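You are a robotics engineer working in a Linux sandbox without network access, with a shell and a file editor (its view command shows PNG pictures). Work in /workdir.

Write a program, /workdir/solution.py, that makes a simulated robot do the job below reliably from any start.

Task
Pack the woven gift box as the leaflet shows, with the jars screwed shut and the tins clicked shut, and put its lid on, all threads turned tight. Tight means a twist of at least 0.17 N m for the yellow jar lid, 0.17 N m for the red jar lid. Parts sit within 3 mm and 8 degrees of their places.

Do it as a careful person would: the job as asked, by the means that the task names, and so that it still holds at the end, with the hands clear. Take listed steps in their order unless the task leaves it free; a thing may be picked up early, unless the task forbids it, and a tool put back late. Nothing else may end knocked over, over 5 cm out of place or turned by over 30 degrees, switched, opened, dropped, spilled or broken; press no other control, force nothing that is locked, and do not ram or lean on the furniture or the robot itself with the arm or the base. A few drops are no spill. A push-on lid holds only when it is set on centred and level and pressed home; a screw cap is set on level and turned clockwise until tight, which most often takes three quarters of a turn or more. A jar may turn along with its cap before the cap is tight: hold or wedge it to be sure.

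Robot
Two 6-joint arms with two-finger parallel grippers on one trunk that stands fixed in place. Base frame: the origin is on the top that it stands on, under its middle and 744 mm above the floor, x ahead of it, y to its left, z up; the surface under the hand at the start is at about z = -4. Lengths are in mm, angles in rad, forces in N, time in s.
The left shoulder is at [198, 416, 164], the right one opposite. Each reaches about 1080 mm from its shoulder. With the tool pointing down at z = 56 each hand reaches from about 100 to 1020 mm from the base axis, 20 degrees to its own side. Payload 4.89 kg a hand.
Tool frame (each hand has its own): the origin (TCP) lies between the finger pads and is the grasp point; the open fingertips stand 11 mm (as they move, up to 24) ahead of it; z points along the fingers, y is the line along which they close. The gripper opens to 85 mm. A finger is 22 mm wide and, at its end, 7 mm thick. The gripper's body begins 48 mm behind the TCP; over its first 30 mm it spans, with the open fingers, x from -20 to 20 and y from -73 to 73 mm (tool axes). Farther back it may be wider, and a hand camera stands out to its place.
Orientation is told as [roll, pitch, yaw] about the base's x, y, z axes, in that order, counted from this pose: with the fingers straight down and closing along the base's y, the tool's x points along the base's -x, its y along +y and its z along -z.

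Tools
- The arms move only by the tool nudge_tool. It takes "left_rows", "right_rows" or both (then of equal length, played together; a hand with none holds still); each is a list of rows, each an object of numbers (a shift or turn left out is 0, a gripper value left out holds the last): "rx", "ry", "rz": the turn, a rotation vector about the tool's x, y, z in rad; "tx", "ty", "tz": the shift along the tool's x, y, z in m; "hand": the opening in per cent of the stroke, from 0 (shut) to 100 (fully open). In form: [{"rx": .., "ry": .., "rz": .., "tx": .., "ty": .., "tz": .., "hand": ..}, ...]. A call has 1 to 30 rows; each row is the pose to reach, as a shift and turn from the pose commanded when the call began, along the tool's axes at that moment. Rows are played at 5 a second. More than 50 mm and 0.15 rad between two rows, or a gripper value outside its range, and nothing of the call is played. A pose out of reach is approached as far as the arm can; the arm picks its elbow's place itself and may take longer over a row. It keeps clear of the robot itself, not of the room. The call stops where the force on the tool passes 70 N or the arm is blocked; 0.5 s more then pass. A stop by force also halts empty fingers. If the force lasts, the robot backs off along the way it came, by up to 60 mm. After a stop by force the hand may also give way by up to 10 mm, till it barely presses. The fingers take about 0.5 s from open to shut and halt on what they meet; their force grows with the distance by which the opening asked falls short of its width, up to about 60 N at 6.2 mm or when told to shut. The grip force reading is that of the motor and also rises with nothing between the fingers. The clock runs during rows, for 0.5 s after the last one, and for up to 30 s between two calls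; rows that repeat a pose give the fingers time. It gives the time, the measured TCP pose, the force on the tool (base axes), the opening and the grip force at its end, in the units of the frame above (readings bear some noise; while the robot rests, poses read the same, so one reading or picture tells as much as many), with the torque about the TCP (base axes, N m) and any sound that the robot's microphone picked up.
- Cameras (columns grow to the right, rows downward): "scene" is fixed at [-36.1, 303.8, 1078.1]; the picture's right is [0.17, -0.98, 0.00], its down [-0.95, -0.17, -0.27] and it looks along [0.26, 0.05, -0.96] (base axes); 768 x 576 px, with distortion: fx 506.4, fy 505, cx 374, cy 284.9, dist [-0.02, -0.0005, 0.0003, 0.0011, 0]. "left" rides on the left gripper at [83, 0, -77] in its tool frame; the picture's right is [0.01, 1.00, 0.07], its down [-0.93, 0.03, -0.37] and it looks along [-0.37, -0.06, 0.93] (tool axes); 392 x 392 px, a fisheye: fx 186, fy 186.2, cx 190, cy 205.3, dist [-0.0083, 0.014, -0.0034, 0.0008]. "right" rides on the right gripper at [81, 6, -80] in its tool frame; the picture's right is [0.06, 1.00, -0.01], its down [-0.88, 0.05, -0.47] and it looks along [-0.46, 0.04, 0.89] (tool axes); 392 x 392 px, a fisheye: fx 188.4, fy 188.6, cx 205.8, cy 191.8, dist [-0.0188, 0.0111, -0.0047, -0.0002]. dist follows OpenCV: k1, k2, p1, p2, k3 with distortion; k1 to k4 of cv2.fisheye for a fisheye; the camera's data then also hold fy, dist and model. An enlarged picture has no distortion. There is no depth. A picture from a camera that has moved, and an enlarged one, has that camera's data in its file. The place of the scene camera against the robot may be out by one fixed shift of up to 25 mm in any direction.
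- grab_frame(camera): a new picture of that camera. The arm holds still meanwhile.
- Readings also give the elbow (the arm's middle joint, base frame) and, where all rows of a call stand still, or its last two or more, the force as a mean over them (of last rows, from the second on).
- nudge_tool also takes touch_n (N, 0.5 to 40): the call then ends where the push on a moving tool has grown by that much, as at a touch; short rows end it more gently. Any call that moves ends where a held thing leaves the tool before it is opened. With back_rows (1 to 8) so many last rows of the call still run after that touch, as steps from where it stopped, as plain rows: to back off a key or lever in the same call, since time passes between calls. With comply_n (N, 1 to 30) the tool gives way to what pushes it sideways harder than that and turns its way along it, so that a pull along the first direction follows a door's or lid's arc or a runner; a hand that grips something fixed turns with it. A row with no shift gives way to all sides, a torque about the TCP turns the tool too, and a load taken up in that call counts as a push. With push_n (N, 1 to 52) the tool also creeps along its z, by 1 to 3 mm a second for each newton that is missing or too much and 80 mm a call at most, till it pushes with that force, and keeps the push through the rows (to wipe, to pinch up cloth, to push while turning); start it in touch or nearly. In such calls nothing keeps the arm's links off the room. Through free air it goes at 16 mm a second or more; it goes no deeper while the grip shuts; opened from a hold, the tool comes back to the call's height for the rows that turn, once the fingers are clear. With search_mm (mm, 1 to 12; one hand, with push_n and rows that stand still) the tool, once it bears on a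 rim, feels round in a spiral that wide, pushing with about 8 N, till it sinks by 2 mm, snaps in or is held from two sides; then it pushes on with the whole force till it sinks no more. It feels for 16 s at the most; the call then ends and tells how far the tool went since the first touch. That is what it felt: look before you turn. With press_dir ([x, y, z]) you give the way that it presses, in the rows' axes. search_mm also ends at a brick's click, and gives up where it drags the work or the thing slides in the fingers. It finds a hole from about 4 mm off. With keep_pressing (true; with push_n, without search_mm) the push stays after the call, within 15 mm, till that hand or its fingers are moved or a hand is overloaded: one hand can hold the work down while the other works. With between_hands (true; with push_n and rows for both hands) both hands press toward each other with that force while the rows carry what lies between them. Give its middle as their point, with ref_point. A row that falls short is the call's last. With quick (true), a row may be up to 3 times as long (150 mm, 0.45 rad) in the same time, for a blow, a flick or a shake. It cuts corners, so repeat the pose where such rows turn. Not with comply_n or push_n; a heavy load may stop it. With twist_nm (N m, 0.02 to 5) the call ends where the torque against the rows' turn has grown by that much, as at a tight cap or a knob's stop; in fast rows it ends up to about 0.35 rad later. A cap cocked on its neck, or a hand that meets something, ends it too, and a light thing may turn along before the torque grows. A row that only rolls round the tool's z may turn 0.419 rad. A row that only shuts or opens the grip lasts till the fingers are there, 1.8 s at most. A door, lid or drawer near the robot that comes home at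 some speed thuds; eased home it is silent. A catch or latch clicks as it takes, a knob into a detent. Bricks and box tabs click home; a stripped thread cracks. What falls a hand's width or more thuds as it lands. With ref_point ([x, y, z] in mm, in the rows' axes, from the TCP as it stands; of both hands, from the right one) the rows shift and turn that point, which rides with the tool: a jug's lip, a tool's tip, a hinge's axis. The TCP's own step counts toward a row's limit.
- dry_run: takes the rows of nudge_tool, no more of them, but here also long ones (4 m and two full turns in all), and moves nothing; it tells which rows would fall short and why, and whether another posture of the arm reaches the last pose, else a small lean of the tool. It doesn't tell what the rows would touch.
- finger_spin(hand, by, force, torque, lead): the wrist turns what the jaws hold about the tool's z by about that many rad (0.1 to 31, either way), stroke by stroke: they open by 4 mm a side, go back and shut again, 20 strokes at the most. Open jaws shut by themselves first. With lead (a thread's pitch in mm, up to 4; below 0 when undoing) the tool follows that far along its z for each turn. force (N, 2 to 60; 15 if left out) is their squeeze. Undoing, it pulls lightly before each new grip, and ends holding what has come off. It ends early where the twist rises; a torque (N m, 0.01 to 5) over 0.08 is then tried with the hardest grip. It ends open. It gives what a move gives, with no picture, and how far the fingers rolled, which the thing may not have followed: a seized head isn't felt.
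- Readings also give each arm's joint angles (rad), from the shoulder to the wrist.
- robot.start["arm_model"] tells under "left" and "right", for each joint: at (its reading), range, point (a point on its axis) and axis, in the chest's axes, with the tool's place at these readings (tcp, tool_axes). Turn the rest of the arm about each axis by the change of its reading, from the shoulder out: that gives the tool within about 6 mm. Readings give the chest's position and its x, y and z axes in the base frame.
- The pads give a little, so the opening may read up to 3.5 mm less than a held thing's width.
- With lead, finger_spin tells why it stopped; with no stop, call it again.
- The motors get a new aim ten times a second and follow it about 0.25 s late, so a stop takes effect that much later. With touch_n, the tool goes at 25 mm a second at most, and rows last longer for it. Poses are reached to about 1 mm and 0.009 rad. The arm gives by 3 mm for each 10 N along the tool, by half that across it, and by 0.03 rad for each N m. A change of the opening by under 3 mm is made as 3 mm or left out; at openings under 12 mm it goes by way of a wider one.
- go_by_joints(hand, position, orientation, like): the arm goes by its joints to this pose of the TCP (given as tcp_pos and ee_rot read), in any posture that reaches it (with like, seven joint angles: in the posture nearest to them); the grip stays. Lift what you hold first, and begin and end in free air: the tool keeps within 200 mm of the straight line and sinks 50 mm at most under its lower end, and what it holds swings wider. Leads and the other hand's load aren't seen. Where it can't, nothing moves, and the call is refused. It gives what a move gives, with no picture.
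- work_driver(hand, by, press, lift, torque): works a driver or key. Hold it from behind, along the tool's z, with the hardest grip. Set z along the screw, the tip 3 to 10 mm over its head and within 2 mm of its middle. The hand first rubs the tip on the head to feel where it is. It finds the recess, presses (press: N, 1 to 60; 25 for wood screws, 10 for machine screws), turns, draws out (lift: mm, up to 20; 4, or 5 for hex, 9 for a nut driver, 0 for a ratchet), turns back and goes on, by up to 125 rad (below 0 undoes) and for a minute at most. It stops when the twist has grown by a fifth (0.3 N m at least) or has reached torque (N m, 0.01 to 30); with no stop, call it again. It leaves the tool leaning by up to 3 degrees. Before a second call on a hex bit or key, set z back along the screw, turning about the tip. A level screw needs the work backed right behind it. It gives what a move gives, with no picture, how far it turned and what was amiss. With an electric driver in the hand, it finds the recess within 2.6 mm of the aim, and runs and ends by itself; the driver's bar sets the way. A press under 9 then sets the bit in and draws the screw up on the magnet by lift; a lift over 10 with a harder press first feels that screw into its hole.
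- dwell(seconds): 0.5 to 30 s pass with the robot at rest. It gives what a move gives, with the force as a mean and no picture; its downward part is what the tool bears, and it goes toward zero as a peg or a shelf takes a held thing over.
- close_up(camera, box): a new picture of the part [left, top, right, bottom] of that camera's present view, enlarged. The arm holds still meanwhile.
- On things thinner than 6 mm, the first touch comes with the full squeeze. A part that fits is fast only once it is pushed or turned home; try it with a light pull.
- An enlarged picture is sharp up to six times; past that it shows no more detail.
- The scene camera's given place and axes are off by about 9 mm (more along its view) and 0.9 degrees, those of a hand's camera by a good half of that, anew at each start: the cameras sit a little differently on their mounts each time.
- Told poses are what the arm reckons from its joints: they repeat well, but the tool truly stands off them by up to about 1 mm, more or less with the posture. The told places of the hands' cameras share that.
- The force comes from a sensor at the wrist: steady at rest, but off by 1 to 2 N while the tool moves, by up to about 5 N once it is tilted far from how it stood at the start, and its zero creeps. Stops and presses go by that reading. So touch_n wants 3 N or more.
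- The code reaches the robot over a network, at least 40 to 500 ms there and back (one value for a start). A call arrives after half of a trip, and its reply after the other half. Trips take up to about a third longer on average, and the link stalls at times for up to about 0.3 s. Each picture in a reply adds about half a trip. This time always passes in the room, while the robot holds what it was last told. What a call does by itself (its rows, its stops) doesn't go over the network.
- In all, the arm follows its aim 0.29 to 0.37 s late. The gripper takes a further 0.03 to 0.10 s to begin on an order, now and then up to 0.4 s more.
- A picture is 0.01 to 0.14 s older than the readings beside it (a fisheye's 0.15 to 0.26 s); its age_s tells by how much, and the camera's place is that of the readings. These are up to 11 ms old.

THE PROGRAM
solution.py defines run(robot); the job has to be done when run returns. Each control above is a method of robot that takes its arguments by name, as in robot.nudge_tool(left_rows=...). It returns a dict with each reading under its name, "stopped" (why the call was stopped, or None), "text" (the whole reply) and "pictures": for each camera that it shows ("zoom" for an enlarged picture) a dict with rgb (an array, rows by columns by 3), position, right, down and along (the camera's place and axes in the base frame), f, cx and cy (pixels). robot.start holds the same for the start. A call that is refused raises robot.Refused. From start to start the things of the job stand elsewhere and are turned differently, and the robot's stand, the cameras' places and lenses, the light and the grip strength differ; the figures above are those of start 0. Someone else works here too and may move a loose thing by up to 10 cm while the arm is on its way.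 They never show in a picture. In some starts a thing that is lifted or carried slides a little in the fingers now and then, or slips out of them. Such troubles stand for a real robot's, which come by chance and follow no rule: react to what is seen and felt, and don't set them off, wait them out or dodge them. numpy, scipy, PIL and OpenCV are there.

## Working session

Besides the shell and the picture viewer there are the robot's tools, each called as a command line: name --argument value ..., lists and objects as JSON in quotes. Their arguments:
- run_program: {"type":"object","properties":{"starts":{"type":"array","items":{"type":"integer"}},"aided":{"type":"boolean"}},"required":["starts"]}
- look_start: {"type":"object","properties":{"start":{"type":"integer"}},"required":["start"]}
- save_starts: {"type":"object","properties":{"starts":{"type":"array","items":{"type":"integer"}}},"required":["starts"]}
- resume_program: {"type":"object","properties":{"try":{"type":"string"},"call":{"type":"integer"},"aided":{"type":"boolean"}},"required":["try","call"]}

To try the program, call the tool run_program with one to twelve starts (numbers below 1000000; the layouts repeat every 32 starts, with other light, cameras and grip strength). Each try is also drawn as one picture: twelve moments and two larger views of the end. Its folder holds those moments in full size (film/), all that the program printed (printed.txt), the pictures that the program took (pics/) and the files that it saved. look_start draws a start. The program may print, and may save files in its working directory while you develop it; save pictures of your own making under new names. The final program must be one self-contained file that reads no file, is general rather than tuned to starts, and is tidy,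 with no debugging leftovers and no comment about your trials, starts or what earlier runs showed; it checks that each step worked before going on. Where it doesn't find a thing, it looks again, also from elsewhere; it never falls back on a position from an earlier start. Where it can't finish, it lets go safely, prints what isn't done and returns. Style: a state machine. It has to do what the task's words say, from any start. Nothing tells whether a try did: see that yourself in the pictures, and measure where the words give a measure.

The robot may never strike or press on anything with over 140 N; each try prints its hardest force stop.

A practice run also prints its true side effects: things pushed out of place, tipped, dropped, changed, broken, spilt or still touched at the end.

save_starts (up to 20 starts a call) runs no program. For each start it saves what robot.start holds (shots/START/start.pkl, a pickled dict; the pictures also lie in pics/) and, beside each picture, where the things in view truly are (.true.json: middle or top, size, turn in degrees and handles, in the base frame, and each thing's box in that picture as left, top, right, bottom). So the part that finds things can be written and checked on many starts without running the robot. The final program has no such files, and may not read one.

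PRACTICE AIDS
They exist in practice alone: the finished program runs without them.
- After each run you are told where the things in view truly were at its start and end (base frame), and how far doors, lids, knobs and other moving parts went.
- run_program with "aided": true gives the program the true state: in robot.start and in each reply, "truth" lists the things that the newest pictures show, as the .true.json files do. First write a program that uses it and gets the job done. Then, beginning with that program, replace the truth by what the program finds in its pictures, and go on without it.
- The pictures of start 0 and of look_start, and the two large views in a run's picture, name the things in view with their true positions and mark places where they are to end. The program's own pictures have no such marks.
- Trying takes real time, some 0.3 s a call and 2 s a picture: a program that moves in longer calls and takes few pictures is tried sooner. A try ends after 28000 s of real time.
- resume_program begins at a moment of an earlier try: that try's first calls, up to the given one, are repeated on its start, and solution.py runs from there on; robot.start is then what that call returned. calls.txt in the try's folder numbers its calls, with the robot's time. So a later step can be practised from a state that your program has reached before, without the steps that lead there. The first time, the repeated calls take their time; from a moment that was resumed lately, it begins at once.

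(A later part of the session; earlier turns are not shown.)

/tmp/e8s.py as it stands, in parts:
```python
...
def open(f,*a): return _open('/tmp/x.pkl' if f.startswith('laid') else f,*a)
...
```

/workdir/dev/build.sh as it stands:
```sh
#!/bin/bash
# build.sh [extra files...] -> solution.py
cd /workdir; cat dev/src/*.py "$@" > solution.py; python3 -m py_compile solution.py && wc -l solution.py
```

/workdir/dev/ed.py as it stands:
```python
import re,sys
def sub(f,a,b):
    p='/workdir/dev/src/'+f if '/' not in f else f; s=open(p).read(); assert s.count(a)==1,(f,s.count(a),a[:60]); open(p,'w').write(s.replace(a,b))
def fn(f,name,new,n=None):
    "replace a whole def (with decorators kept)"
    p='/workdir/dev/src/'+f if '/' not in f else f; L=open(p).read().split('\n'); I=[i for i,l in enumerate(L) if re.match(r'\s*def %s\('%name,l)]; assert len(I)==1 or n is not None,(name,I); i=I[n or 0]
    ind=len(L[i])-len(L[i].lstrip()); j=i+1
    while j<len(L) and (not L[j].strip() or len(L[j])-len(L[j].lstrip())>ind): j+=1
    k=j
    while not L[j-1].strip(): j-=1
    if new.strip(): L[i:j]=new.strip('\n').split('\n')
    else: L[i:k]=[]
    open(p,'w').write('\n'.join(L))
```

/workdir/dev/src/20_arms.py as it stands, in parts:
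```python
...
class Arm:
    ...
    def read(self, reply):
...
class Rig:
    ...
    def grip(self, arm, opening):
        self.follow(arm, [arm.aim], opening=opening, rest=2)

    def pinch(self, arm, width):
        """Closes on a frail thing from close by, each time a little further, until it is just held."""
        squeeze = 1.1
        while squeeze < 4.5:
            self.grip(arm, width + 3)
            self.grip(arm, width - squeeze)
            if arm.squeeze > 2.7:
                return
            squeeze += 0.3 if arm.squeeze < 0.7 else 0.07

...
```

```bash
cd /workdir && cat dev/src/90_packer.py
```

```text
# ---------------------------------------------------------------- the job

def plan_steps(things, cells):
    """Gives each part its place, and lists the parts in the leaflet's order."""
    steps = []

    def add(name, host, position, yaw=0.0):
        things[name].host, things[name].seat = things[host], Pose.upright(position, yaw)
        steps.append(things[name])

    add("long divider", "box", FLOOR * UP)
    add("first short divider", "box", [-CELL[0] / 2, 0, FLOOR], np.pi / 2)
    add("second short divider", "box", [CELL[0] / 2, 0, FLOOR], np.pi / 2)
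    vessels = {"yellow": "yellow jar", "red": "red jar", "green": "green tin", "blue": "blue tin"}
    for colour, name in vessels.items():
        add(name, "box", at_height(CELL * cells[colour], FLOOR))
    for colour, name in vessels.items():
        add(colour + " lid", name, (SHUT_JAR.height - JAR_LID.height) * UP)
    for colour in ("purple", "white"):
        add(colour + " carton", "box", at_height(CELL * cells[colour], FLOOR))
    add("woven lid", "box", LEDGE * UP)
    return steps


class State(Enum):
    CHOOSE = auto()
    SURVEY = auto()
    SEARCH = auto()
    CALIBRATE = auto()
    READ_LEAFLET = auto()
    GRASP = auto()
    CARRY = auto()
    SET_DOWN = auto()
    SLOT_IN = auto()
    SET_LID_ON = auto()
    FASTEN = auto()
    PUT_ASIDE = auto()
    CHECK = auto()
    RECOVER = auto()
    FINISH = auto()
    END = auto()


CENTRED, CENTRED_ENOUGH, ALIGNED = 1.7, 2.5, np.radians(4)
MOST_SETBACKS = 14            # for each thing


class Packer:
    """The state machine. Each state is a method of its name that returns the next state."""

    def __init__(self, robot):
        self.rig = Rig(robot)
        self.bench = Bench(self.rig)
        self.arm = self.rig.arms[0]
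        self.steps = []
        self.thing = self.grasp_plan = self.hold = self.target = self.sought = self.setback = None
        self.aside = False        # whether what is held goes back onto the table
        self.reviewed = False     # whether all the contents have been checked together
        self.unchecked = []
        self.setbacks, self.searches, self.corrections, self.twists = (Counter() for _ in range(4))

    def run(self):
        state = State.CHOOSE
        while state is not State.END:
            try:
                state = getattr(self, state.name.lower())()
            except SETBACKS as setback:
                print(f"{state.name}: {setback}")
                self.setback = setback
                self.setbacks[self.thing] += 1
                state = State.RECOVER if self.setbacks[self.thing] <= MOST_SETBACKS else State.FINISH

    def survey(self):
        """Looks over the table and finds the large things."""
        bench = self.bench
        bench.survey(self.setbacks[None])
        bench.take_stock([bench.things["woven lid"], bench.box, bench.leaflet])
        return State.CHOOSE

    def choose(self):
        """Decides from what is known what has to be done next."""
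        bench = self.bench
        for arm in self.rig.arms:
            self.rig.unfold(arm)
        if not bench.ground:
            return State.SURVEY
        for thing in (bench.box, bench.leaflet):
            if not thing.pose:
                return self.seek(thing)
        if not bench.calibrated:
            self.arm = min(self.rig.arms, key=lambda arm: abs(arm.polar(Pose.down(bench.box.pose.pos, 0))[1] - 500))
            return State.CALIBRATE
        if not self.steps:
            return State.READ_LEAFLET
        if self.hold:
            return State.PUT_ASIDE if self.aside else State.CARRY
        if self.unchecked:
            return State.CHECK
        self.thing = next((thing for thing in self.steps if not thing.packed), None)
        if not self.thing:
            return State.FINISH
        if self.thing.merged:
            return State.FASTEN
        if not self.thing.pose:
            return self.seek(self.thing)
        if self.thing.shape is WOVEN_LID and not self.reviewed:
            self.reviewed = True
            self.unchecked = [thing for thing in bench.contents() if thing not in bench.dividers]
            return State.CHECK
        self.grasp_plan, self.aside = choose_grasp(bench, self.thing, self.arm)
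        self.arm = self.grasp_plan.arm
        return State.GRASP if self.aside or self.arm in bench.calibrated else State.CALIBRATE

    def seek(self, thing):
        self.sought = thing
        return State.SEARCH

    def search(self):
        """Looks again for a thing that is missing."""
        thing = self.sought
        self.searches[thing] += 1
        if not self.bench.search(self.arm, thing, self.searches[thing] - 1):
            raise Missing(thing)
        if thing.host and not thing.near_place:
            thing.packed = False
            self.unchecked = [other for other in self.unchecked if other is not thing]
            self.aside = True
        return State.CHOOSE

    def calibrate(self):
        """The small things are looked for once the box has told their size and the table's height."""
        bench = self.bench
        bench.sweep(self.arm)
        if len(bench.calibrated) == 1:
            bench.take_stock([thing for thing in bench.things.values() if thing.shape in LYING])
            bench.take_stock([bench.holder])
            bench.map_room()
        return State.CHOOSE

    def read_leaflet(self):
        """The box is packed as the leaflet shows it to someone who faces both."""
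        box, leaflet = self.bench.box, self.bench.leaflet
        self.arm = sorted(self.rig.arms, key=lambda arm: norm(arm.base - leaflet.pose.pos))[self.setbacks[None] % 2]
        cells = self.bench.read_leaflet(self.arm)
        if box.pose.rot[:, 0] @ leaflet.pose.rot[:, 0] < 0:
            box.pose = box.pose.turned(np.pi)
        self.steps = plan_steps(self.bench.things, cells)
        self.arm = self.bench.calibrated[0]
        return State.CHOOSE

    def grasp(self):
        """Takes the thing. One that stands a little off its place is only lifted free and set right."""
        thing = self.thing
        thing.failed.append((self.arm, self.grasp_plan.tool(thing.pose)))
        self.hold = take(self.bench, self.grasp_plan, thing)
        self.hold.check_grip()
        thing.failed.clear()
        self.searches.clear()
        if thing.host is self.bench.box and thing.near_place and self.bench.measured_by is self.arm:
            if thing not in self.bench.dividers and abs(thing.misplacement()[1]) < SEATED:
                turns = [thing.place.turned(angle) for angle in thing.shape.turns()]
                self.target = min(turns, key=lambda pose: abs(wrap(pose.bearing - thing.pose.bearing)))
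                self.hold.raise_to(self.target.pos[2] + 2)
                return State.SET_DOWN
        return State.CHOOSE

    def clearance(self):
        """The height at which a thing's foot passes over the box and what is in it."""
        return max(thing.summit[2] for thing in self.bench.packing()) + 16

    def carry(self):
        """Measures the thing's place anew and brings the thing over it."""
        bench, hold, thing = self.bench, self.hold, self.thing
        hold.raise_to(self.clearance())
        hold.check_grip()
        tool = hold.tool_for(easiest_turn(bench, hold.grasp, thing, thing.place)[1])
        if thing.shape is JAR_LID:
            tool = tool.turned(self.rig.wrist_room(self.arm, tool, 1, bench.packing()))
        lens = hold.grip.pos[2] - bench.cameras[self.arm].mount.pos[2]
        height = max(self.clearance() + lens + 10, thing.host.summit[2] + 110 + thing.host.shape.half[0])
        bench.inspect(self.arm, [thing.host], tool.yaw, height, 60.0 * (thing.shape is WOVEN_LID))
        spin = (tool @ hold.grip).bearing - thing.place.bearing
        self.target = thing.place.turned(spin - (thing.shape.period and wrap(spin, thing.shape.period)))
        hold.hover(self.target, self.clearance())
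        hold.check_grip()
        if thing in bench.dividers:
            return State.SLOT_IN
        return State.SET_DOWN if thing.host is bench.box else State.SET_LID_ON

    def settle(self, height, entry, home):
        """Presses down what has entered its seat, and lets go of it if it then seems to be home."""
        if height < entry:
            self.hold.press(12)
        if SEATED < self.hold.height_over(self.target) < entry:
            self.hold.press(15, 30)
        return self.release(home)

    def slot_in(self):
        return self.settle(self.hold.slot_in(self.target), 18, SEATED)

    def set_down(self):
        """What has slid in the fingers touches down early; its true height is seen afterwards."""
        height = self.hold.lower(self.target)
        return self.settle(height, 11, 11) if self.thing.shape is WOVEN_LID else self.release(15)

    def set_lid_on(self):
        """Starts a lid on its vessel; from then on the two are one thing."""
        hold, lid, vessel = self.hold, self.thing, self.thing.host
        self.rig.clicked = False
        hold.set_on_neck(self.target)
        if lid.shape is JAR_LID:
            hold.run_down()
        else:
            hold.level_off()
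        vessel.pose = vessel.pose._replace(pos=at_height(hold.pose.pos, vessel.pose.pos[2]))
        vessel.cover(lid)
        self.let_go()
        return State.FASTEN

    def fasten(self):
        """Screws a jar's lid tight, or clicks a tin's lid shut."""
        lid, vessel = self.thing, self.thing.host
        if lid.shape is TIN_LID:
            click_shut(self.bench, self.arm, lid)
        elif not tighten(self.bench, self.arm, lid, max(TIGHT - 0.02 * self.twists[lid], TIGHT_ENOUGH)):
            self.twists[lid] += 1
            raise Setback(f"the {lid.name} still turns")
        lid.packed, self.unchecked = True, [vessel]
        self.rig.move(self.arm, self.arm.aim.shifted(35 * UP), step=8)
        return State.CHECK

    def release(self, home):
        """Lets go of the thing if it is within this height of its place."""
        height = self.hold.height_over(self.target)
        if height > home:
            raise Setback(f"the {self.thing.name} stopped {height:.0f} mm short of its place")
        self.unchecked = [self.thing]
        self.reviewed &= self.thing.shape is WOVEN_LID
        self.let_go()
        return State.CHECK

    def let_go(self):
        hold, self.hold = self.hold, None
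        if hold:
            hold.let_go()

    def put_aside(self):
        """Sets the held thing down, to be taken anew; a divider or a badly held thing where it came from."""
        hold, thing = self.hold, self.thing
        hold.raise_to(self.clearance())
        back = hold.askew or thing.shape in DIVIDERS
        if not back:
            hold.check_grip()
        hold.put_down(hold.origin if back else resting_place(self.bench, hold.grasp, thing))
        self.let_go()
        return State.CHOOSE

    def tolerance(self, thing):
        """How far off its place a thing may seem to be.

        A seated woven lid is centred by the box, which it hides and may have shifted.
        """
        if thing.shape is WOVEN_LID:
            return 2 * CENTRED_ENOUGH
        if thing.shape in DIVIDERS or self.corrections[thing] > 1:
            return CENTRED_ENOUGH
        return CENTRED + 0.4 * (thing.shape in (SHUT_JAR, SHUT_TIN))

    def check(self):
        """Looks whether what was set down stands in its place."""
        bench, things = self.bench, self.unchecked
        covered = things[0].shape is WOVEN_LID
        bench.inspect(self.arm, things if covered else [bench.box] + things, self.arm.pose.yaw,
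                      bench.table + (320 if covered else 260))
        for thing in things:
            sideways, upward, yaw = thing.misplacement()
            thing.packed = sideways < self.tolerance(thing) and abs(upward) < SEATED and yaw < ALIGNED
            self.corrections[thing] += not thing.packed
        self.unchecked = []
        return State.CHOOSE if max(self.corrections.values()) < 8 else State.FINISH

    def recover(self):
        """Gets the hand out of trouble after a setback."""
        rig, arm, hold, setback = self.rig, self.arm, self.hold, self.setback
        if hold and (isinstance(setback, Slipped) or not hold.firm):
            self.let_go()
            self.thing.pose = hold.origin._replace(pos=at_height(self.thing.pose.pos, hold.origin.pos[2]))
        elif hold:
            hold.misses += not isinstance(setback, Missing)
            self.aside |= hold.misses > 2 or hold.askew
            rig.back_out(arm, arm.aim.shifted(max(self.clearance() - hold.pose.pos[2], 0) * UP), 15)
        elif arm.pose.pos[2] < self.bench.table + 125:
            rig.back_out(arm, arm.aim.ahead(-40), 10)
        if isinstance(setback, Missing):
            if setback.thing.pose:
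                setback.thing.refuted.append(setback.thing.pose.pos)
            return self.seek(setback.thing)
        return State.CHOOSE

    def finish(self):
        """Lets go of whatever is still held, takes the hands clear and tells what is not done."""
        actions = [self.put_aside, self.set_down_here] + [partial(self.bench.park, arm) for arm in (
            self.arm, self.rig.other(self.arm))]
        for action in actions[0 if self.hold else 2:]:
            try:
                action()
            except SETBACKS as setback:
                print(f"FINISH: {setback}")
        left = [thing.name for thing in self.steps if not thing.packed] if self.steps else ["everything"]
        print("Not done: " + ", ".join(left) + "." if left else "The box is packed and its lid is on.")
        return State.END

    def set_down_here(self):
        """The last resort for a thing that could not be put aside."""
        if self.hold:
            self.rig.feel(self.arm, self.hold.tool_for(self.hold.pose.at_height(self.bench.table - 3)), 4)
            self.let_go()


def run(robot):
    Packer(robot).run()
```

```bash
cd /workdir && ls runs | tail -14; for r in 043 045 046 047; do echo == $r; cat runs/${r}_*/printed.txt | cut -c1-200 | head -60; done; tail -40 solution.py; grep -n "def follow" -A45 dev/src/20_arms.py
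```

```text
037_start338
037_start342
037_start347
037_start349
038_start335
039_start335
040_start335
041_start335
042_start347
043_start347
044_start347
045_start347
046_start347
047_start347
== 043
[250.2, -179.2, 91.4] 46.5 0.1
43.2<46.5: 43.2 F0.0  | 43.1<47.1: 43.2 F0.1  | 43.0<47.1: 43.2 F0.1  | 42.9<47.1: 43.2 F0.2  | 42.8<47.1: 43.2 F0.1  | 42.7<47.1: 42.8 F1.8  | 42.6<46.7: 43.2 F1.5  | 42.5<46.7: 43.2 F0.5  | 42.4<47.
== 045
TEST ['43.2 F0.5 t1.4 ']
42.0: 42.8 F2.8 t4.1 
== 046
TEST ['42.8 F2.7 t1.4 ', '42.8 F1.0 t4.3 ', '42.8 F2.7 t7.1 ', '42.8 F1.4 t10.1 ', '42.8 F2.9 t12.9 ', '42.8 F1.4 t15.8 ', '42.8 F2.8 t18.6 ', '42.8 F1.2 t21.6 ', '42.8 F3.3 t24.4 ', '42.8 F1.5 t27.8 
42.0: 42.8 F2.4 t88.8 
== 047
3.3 0.4 0.7 0.1 0.1 0.1 0.0 0.1 0.0 0.1 0.0 0.0 0.1
4.2 0.1 0.2 0.0 0.1 0.1 0.0 0.1 0.1 0.2 0.0 0.0 0.1
4.6 0.1 0.0 0.0 0.1 0.1 0.2 0.0 0.0 0.1 0.0 0.1 0.1
5.2 0.1 0.1 0.1 0.1 0.0 0.0 0.1 0.0 0.1 0.0 0.2 0.1
from 61 ask 41.5 42.8 0.0 0.0 0.1 0.0 0.0 1.7 0.9 2.1 1.5 2.7 3.9
from 58 ask 41.9 42.8 0.0 0.0 0.0 0.0 2.0 0.8 2.4 1.3 3.0
from 55 ask 41.9 42.8 0.1 0.0 0.0 0.2 1.4 1.1 2.2 1.2 2.9
from 53 ask 41.7 42.3 0.1 0.1 0.1 0.0 1.1 0.7 2.6 1.0 2.6 3.3
from 50 ask 41.9 42.8 0.0 0.0 0.0 0.0 1.3 0.7 1.0 1.8 3.7
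from 48 ask 41.9 42.8 0.0 0.1 0.1 0.1 2.2 0.8 2.4 0.8 2.8
def run(robot):
    def grip(o): return robot.nudge_tool(left_rows=[{"hand":o/.85}]*3)
    for D in (3.3,4.2,4.6,5.2):
        out=[]
        for i in range(12):
            grip(43.1+D); r=grip(43.1); out.append("%.1f%s"%(r["left_gripper_force"],r.get("heard") or ""))
        print(D," ".join(out))
    for far in (61,58,55,53,50,48):
        grip(far); ask=43.1+0.4; out=[]
        while ask>41:
            grip(ask+3.3); r=grip(ask); out.append("%.1f%s"%(r["left_gripper_force"],r.get("heard") or ""))
            if r["left_gripper_force"]>2.7: break
            ask-=0.2
        print("from",far,"ask %.1f"%ask,r["left_grip_width"]," ".join(out))
363:    def follow(self, arm, poses, opening=None, rest=0, **options):
364-        """Plays poses as rows. Returns why that was stopped, or None."""
365-        poses = list(poses) + [poses[-1]] * rest
366-        while poses:
367-            part, poses, start = poses[:30], poses[30:], arm.aim
368-            rows = []
369-            for pose in part:
370-                values = np.r_[start.to_local(pose.pos) / 1000, turn_vector(start.rot.T @ pose.rot)]
371-                rows.append(dict(zip(("tx", "ty", "tz", "rx", "ry", "rz"), values.tolist())))
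372-                if opening is not None:
373-                    rows[-1]["hand"] = float(np.clip(100 * opening / STROKE, 0, 100))
374-            stopped = self.call("nudge_tool", **{arm.side + "_rows": rows}, **options)["stopped"]
375-            if stopped:
376-                self.forget_aim(arm)
377-                if "left the tool" not in stopped:
378-                    return stopped
379-                if len(arm.load):
380-                    raise Slipped("it slipped out of the fingers")
381-                poses = part[np.argmin([pose.apart(arm.aim) for pose in part]):] + poses
382-            elif "push_n" in options:
383-                crept = part[-1].to_local(arm.pose.pos - 0.4 * arm.force)[2]
384-                arm.aim = part[-1].ahead(crept)
385-            else:
386-                self.update_aim(arm, start, part[-1])
387-                if norm(arm.pose.pos - part[-1].pos) > 8:
388-                    return FELL_SHORT
389-        return None
390-
391-    @staticmethod
392-    def forget_aim(arm):
393-        """Takes the commanded pose anew from the readings and from how the arm gives."""
394-        give = arm.pose.rot @ ((arm.force @ arm.pose.rot) * [0.15, 0.15, 0.3])
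395-        arm.aim = arm.pose.shifted(-give if norm(arm.force) > 3 else 0.0)
396-        arm.aim_samples = [1, 1]
397-
398-    @staticmethod
399-    def update_aim(arm, start, goal):
400-        """Readings scatter round the commanded pose, so their running mean tells it best."""
401-        shift, spin = norm(goal.pos - start.pos), norm(turn_vector(start.rot.T @ goal.rot))
402-        misses = [arm.pose.pos - goal.pos, turn_vector(arm.pose.rot @ goal.rot.T)]
403-        if shift > 120:
404-            arm.aim_samples[0] = min(arm.aim_samples[0], 2)
405-        for i, (moved, scatter) in enumerate(((shift > 1.5, 1.3), (spin > 0.02, 0.014))):
406-            if norm(arm.force) > 6:
407-                misses[i] = np.zeros(3)
408-            elif np.abs(misses[i]).max() > scatter:
```

```bash
cd /workdir && sed -n 1,60p dev/src/20_arms.py; cat runs/037_start321/printed.txt; sed -n 570,680p runs/037_start321/calls.txt | cut -c1-200; cat dev/seq.py
```

```text
# ---------------------------------------------------------------- the arms' shape

SHOULDER_HEIGHT, UPPER_ARM, FOREARM = 164.0, 425.0, 392.0
WRIST_ASIDE, WRIST_AHEAD, TOOL_LENGTH = 134.0, 100.0, 242.0
JOINT_LOW = np.array([-2.92, -1.60, 0.22, -1.10, 0.25, -3.00])
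JOINT_HIGH = np.array([2.92, 1.90, 2.82, 4.70, 2.90, 3.00])
LEAST_REACH = 80.0            # of the wrist; nearer to its foot the arm may flip over backward
STROKE = 85.0
WRIST_GIVE = 3.0e-4           # rad for each N that the tool pushes down
NO_LOAD = np.zeros((0, 4))
LINK_RADII = np.array([66.0, 66.0, 50.0, 64.0, 44.0, 44.0, 44.0, 43.0])
LINK_BALLS = (4, 5, 11, 4, 12, 6, 5, 7)
TRUNK = (np.array([[0, 0, 0], [50, 0, 96], [-3, 0, 100]], float),
         np.array([[0, 0, 20], [-85, 0, 90], [-230, 0, 1000]], float),
         np.array([54.0, 34.0, 26.0]))


def tip_ahead(opening):
    """How far the fingertips stand ahead of the TCP at this opening."""
    return np.sqrt(57.0 ** 2 - (opening / 2 - 6) ** 2) - 33.0


def wrist_reach(joints):
    """How far the wrist stands ahead of the shoulder."""
    shoulder, elbow, wrist = (joints[..., i] for i in (1, 2, 3))
    return (UPPER_ARM * np.sin(shoulder) + FOREARM * np.sin(shoulder + elbow)
            + WRIST_AHEAD * np.cos(shoulder + elbow - wrist))


def hand_balls(opening):
    """Balls (x, y, z, radius in the tool frame) that cover the gripper and its camera."""
    tip, half = tip_ahead(opening), opening / 2
    finger = [(x, half + 3.5, tip - back, 4.5) for x in (-7, 0, 7) for back in (4, 14, 28)]
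    finger += [(x, half + 8, tip - back, 6.5) for x in (-3, 3) for back in (12, 22, 32)]
    finger += [(0, half + 11, tip - 50, 14), (0, half + 22, tip - 54, 14),
               (0, 33 + 0.6 * half, tip - 76, 17), (0, 46 + 0.3 * half, tip - 96, 17),
               (0, 12, -68, 22), (-43, 7, -93, 18), (-43, 7, -113, 18)]
    balls = np.array(finger, float)
    return np.vstack([balls, balls * [1, -1, 1, 1], [(80, 0, -98, 27), (52, 0, -118, 14)]])


def capsule_gaps(balls, starts, ends, radii):
    """The gap between each ball and each capsule; leading axes broadcast."""
    axis = (ends - starts)[..., None, :, :]
    rel = balls[..., :, None, :3] - starts[..., None, :, :]
    along = np.clip((rel * axis).sum(-1) / (axis * axis).sum(-1), 0, 1)
    return norm(rel - along[..., None] * axis) - radii - balls[..., :, None, 3]


@dataclass
class Block:
    """An obstacle: a box with these half sizes, or an upright cylinder."""
    pose: Pose
    half: np.ndarray
    round: bool = False

    @staticmethod
    def standing(centre, yaw, half_x, half_y, top, round=False):
        pose = Pose(at_height(centre, top - 500), turn(UP * yaw))
        return Block(pose, np.array([half_x, half_y, 500.0]), round)
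SET_DOWN: the woven lid stopped 19 mm short of its place
SET_DOWN: the woven lid stopped 19 mm short of its place
SET_DOWN: the woven lid stopped 19 mm short of its place
The box is packed and its lid is on.
570 1277.3 s close_up
571 1277.9 s close_up
572 1278.5 s close_up
573 1279.1 s close_up
574 1279.7 s close_up
575 1280.2 s close_up
576 1283.2 s nudge_tool
577 1285.6 s nudge_tool
578 1290.2 s nudge_tool
579 1290.5 s close_up
580 1293.5 s nudge_tool
581 1294.0 s close_up
582 1296.1 s nudge_tool
583 1298.8 s nudge_tool
584 1300.9 s nudge_tool
585 1303.8 s nudge_tool
586 1308.0 s nudge_tool
587 1308.4 s close_up
588 1311.4 s nudge_tool
589 1311.8 s close_up
590 1315.0 s nudge_tool
591 1316.5 s nudge_tool
592 1320.7 s nudge_tool
593 1322.8 s nudge_tool
594 1325.8 s nudge_tool
595 1326.2 s close_up
596 1329.2 s nudge_tool
597 1329.6 s close_up
598 1332.9 s nudge_tool
599 1334.3 s nudge_tool
600 1338.8 s nudge_tool
601 1341.0 s nudge_tool
602 1342.4 s nudge_tool
603 1345.4 s nudge_tool
604 1345.8 s close_up
605 1348.7 s nudge_tool
606 1349.1 s close_up
607 1352.5 s nudge_tool
608 1354.0 s nudge_tool
609 1358.1 s nudge_tool
610 1360.2 s nudge_tool
611 1367.9 s nudge_tool
612 1372.5 s nudge_tool
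613 1376.0 s nudge_tool
614 1377.9 s nudge_tool
615 1380.4 s nudge_tool
616 1382.4 s nudge_tool
617 1389.6 s nudge_tool
618 1390.0 s close_up
619 1393.0 s nudge_tool
620 1393.5 s close_up
621 1395.5 s nudge_tool
622 1398.1 s nudge_tool
623 1400.2 s nudge_tool
624 1403.2 s nudge_tool
625 1407.2 s nudge_tool
626 1407.6 s close_up
627 1410.6 s nudge_tool
628 1411.0 s close_up
629 1414.3 s nudge_tool
630 1415.7 s nudge_tool
631 1421.3 s nudge_tool
632 1423.8 s nudge_tool
633 1426.0 s nudge_tool
634 1427.9 s nudge_tool
635 1430.3 s nudge_tool
636 1433.2 s nudge_tool
637 1433.6 s close_up
638 1436.3 s nudge_tool
639 1436.8 s close_up
640 1444.3 s nudge_tool
641 1445.8 s nudge_tool
import json,glob,sys,numpy as np,PIL.Image
d='/workdir/runs/%s/'%sys.argv[1]; lo,hi=int(sys.argv[2]),int(sys.argv[3])
z=sorted(glob.glob(d+'pics/*zoom.json'),key=lambda f:int(f.split('/')[-1].split('_')[0])); c=[l for l in map(str.split,open(d+'calls.txt')) if l[3]=='close_up']
for f,l in zip(z,c):
    if not lo<=int(l[0])<=hi: continue
    j=json.load(open(f)); p=np.array(j['position']); w,h=PIL.Image.open(f[:-5]+'.png').size
    a=np.array(j['along'])+np.array(j['right'])*(w/2-j['cx'])/j['f']+np.array(j['down'])*(h/2-j['cy'])/j['f']
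    print('#'+l[0],'p'+f.split('/')[-1].split('_')[0],*(p+a*((70-p[2])/a[2])).round(0)[:2].astype(int),end=' | ')
print()
```

```bash
cd /workdir && python3 - <<'E'
exec(open('dev/ed.py').read())
fn('20_arms.py','pinch','''
    def pinch(self, arm, width):
        """Closes on a frail thing in short strokes, each a little further, until it is just held."""
        for opening in np.arange(width + 0.6, width - 3, -0.2):
            self.grip(arm, opening + SHORT_STROKE)
            self.grip(arm, opening)
            if arm.squeeze > 2.6:
                return
''')
sub('20_arms.py','STROKE = 85.0\n','STROKE = 85.0\nSHORT_STROKE = 3.3            # just over the jaws\' least step, so that they take it in one\n')
E
python3 dev/seq.py 037_start321 566 641; cat dev/tile.py
```

```text
#566 p623 317 105 | #567 p624 265 106 | #569 p626 288 127 | #570 p627 269 163 | #571 p628 263 55 | #572 p629 314 162 | #573 p630 315 55 | #574 p631 317 105 | #575 p632 263 107 | #579 p636 404 -224 | #581 p638 407 -222 | #587 p644 292 80 | #589 p647 303 93 | #595 p653 292 80 | #597 p655 303 93 | #604 p662 291 79 | #606 p664 302 92 | #618 p677 363 337 | #620 p679 360 343 | #626 p685 291 81 | #628 p687 303 92 | #637 p696 317 69 | #639 p698 317 107 | 
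import sys, cv2, numpy as np
# usage: tile.py out cols size files...
out=sys.argv[1]; cols=int(sys.argv[2]); w=int(sys.argv[3]); fs=sys.argv[4:]
ims=[]
for f in fs:
    im=cv2.imread(f); h=int(im.shape[0]*w/im.shape[1])
    im=cv2.resize(im,(w,h),interpolation=cv2.INTER_AREA if w<im.shape[1] else cv2.INTER_CUBIC)
    cv2.putText(im,'/'.join(f.split('/')[1::2])[-34:],(3,12),0,0.4,(0,255,255),1)
    ims.append(im)
H=max(i.shape[0] for i in ims)
ims=[np.pad(i,((0,H-i.shape[0]),(0,0),(0,0))) for i in ims]
while len(ims)%cols: ims.append(np.zeros_like(ims[0]))
cv2.imwrite(out,np.vstack([np.hstack(ims[i:i+cols]) for i in range(0,len(ims),cols)]))
```

```bash
cd /workdir && d=runs/037_start321/pics; python3 dev/tile.py /tmp/t.png 4 330 $d/626_zoom.png $d/636_zoom.png $d/638_zoom.png $d/644_zoom.png $d/647_zoom.png $d/677_zoom.png $d/679_zoom.png $d/685_zoom.png; ls $d | grep -E "^6(4[0-9]|8[0-9])_.*png" | tr '\n' ' '
```

```text
644_zoom.png 647_zoom.png 685_zoom.png 687_zoom.png 
```

View /tmp/t.png

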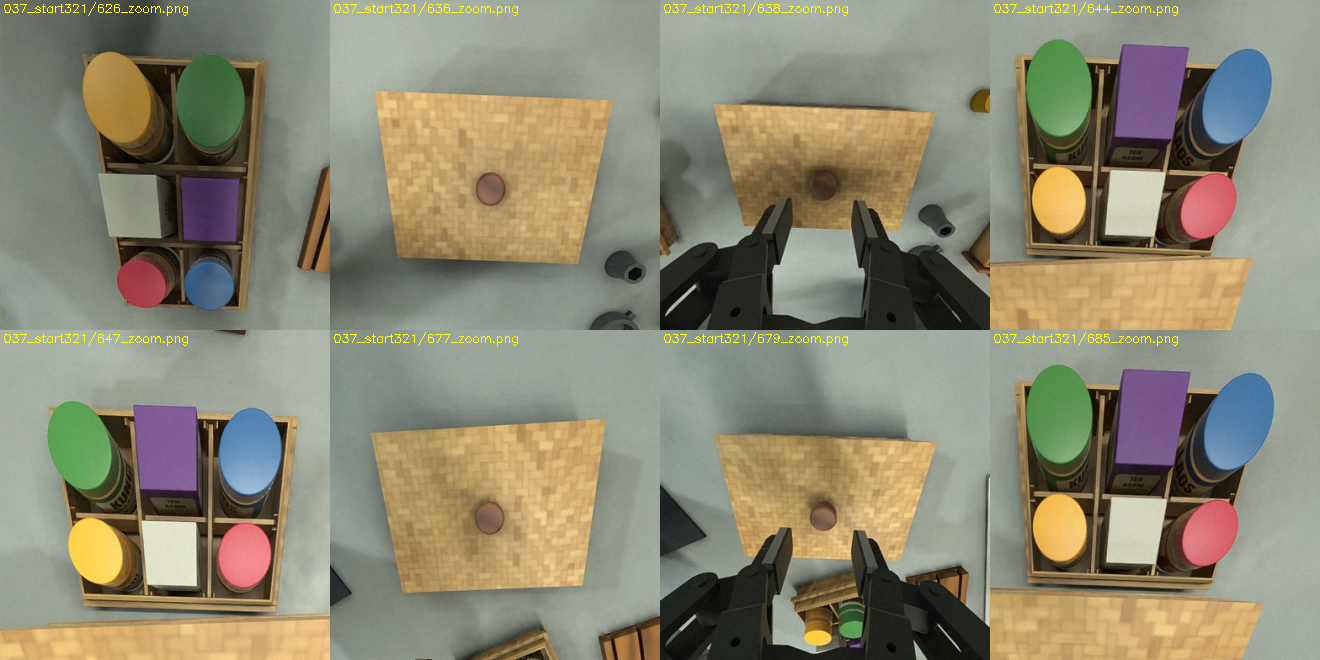

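```bash
cd /workdir; dev/build.sh && python3 dev/lint.py; time python3 dev/sim.py 'range(0,32,4)' 0.12 2>&1 | tail -15; dev/build.sh; tail -3 solution.py
```

```text
2511 solution.py
never read: []
long: Counter({100: 47, 105: 32, 110: 11, 115: 5})
no doc: ['__init__', 'read', 'poses', '__init__', 'misses', 'blocks', '__init__', '__init__', '__init__', '__init__', 'run']
4 OK 992 cpu 15 | 0 OK 1058 cpu 20 {'moved red jar': 1, 'lean red jar': 2, 'aside red jar': 1, 'moved green tin': 1, 'refused': 1, 'lean blue tin': 1, 'aside blue tin': 1}  {'GRASP: the left arm did not get to [149. 588.  83.]: the rows fell sho': 1} 
8 OK 1245 cpu 37 | 12 OK 1432 cpu 35 | 16 OK 1033 cpu 22 | 20 OK 1334 cpu 40 | 24 OK 1061 cpu 21 | 28 OK 1164 cpu 33 {'slip long divider tips 0': 1, 'moved red jar': 1, 'slip green tin tips 1': 1, 'lean green tin': 2, 'aside green tin': 2, 'slip blue tin tips 1': 1, 'lean blue tin': 1, 'aside blue tin': 1, 'refused': 2, 'moved blue lid': 1}  {'CARRY: the right arm did not get to [335. 417. 117.]: the rows fell sh': 1} 
2511 solution.py

def run(robot):
    Packer(robot).run()
real	2m7.775s
user	3m39.963s
sys	0m1.045s
```

```bash
cd /workdir; ls runs | tail -3; dev/build.sh; grep -n "def pinch" -A8 solution.py; cp solution.py dev/solution_048.py
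```

```text
045_start347
046_start347
047_start347
2511 solution.py
691:    def pinch(self, arm, width):
692-        """Closes on a frail thing in short strokes, each a little further, until it is just held."""
693-        for opening in np.arange(width + 0.6, width - 3, -0.2):
694-            self.grip(arm, opening + SHORT_STROKE)
695-            self.grip(arm, opening)
696-            if arm.squeeze > 2.6:
697-                return
698-
699-    def unfold(self, arm):
```

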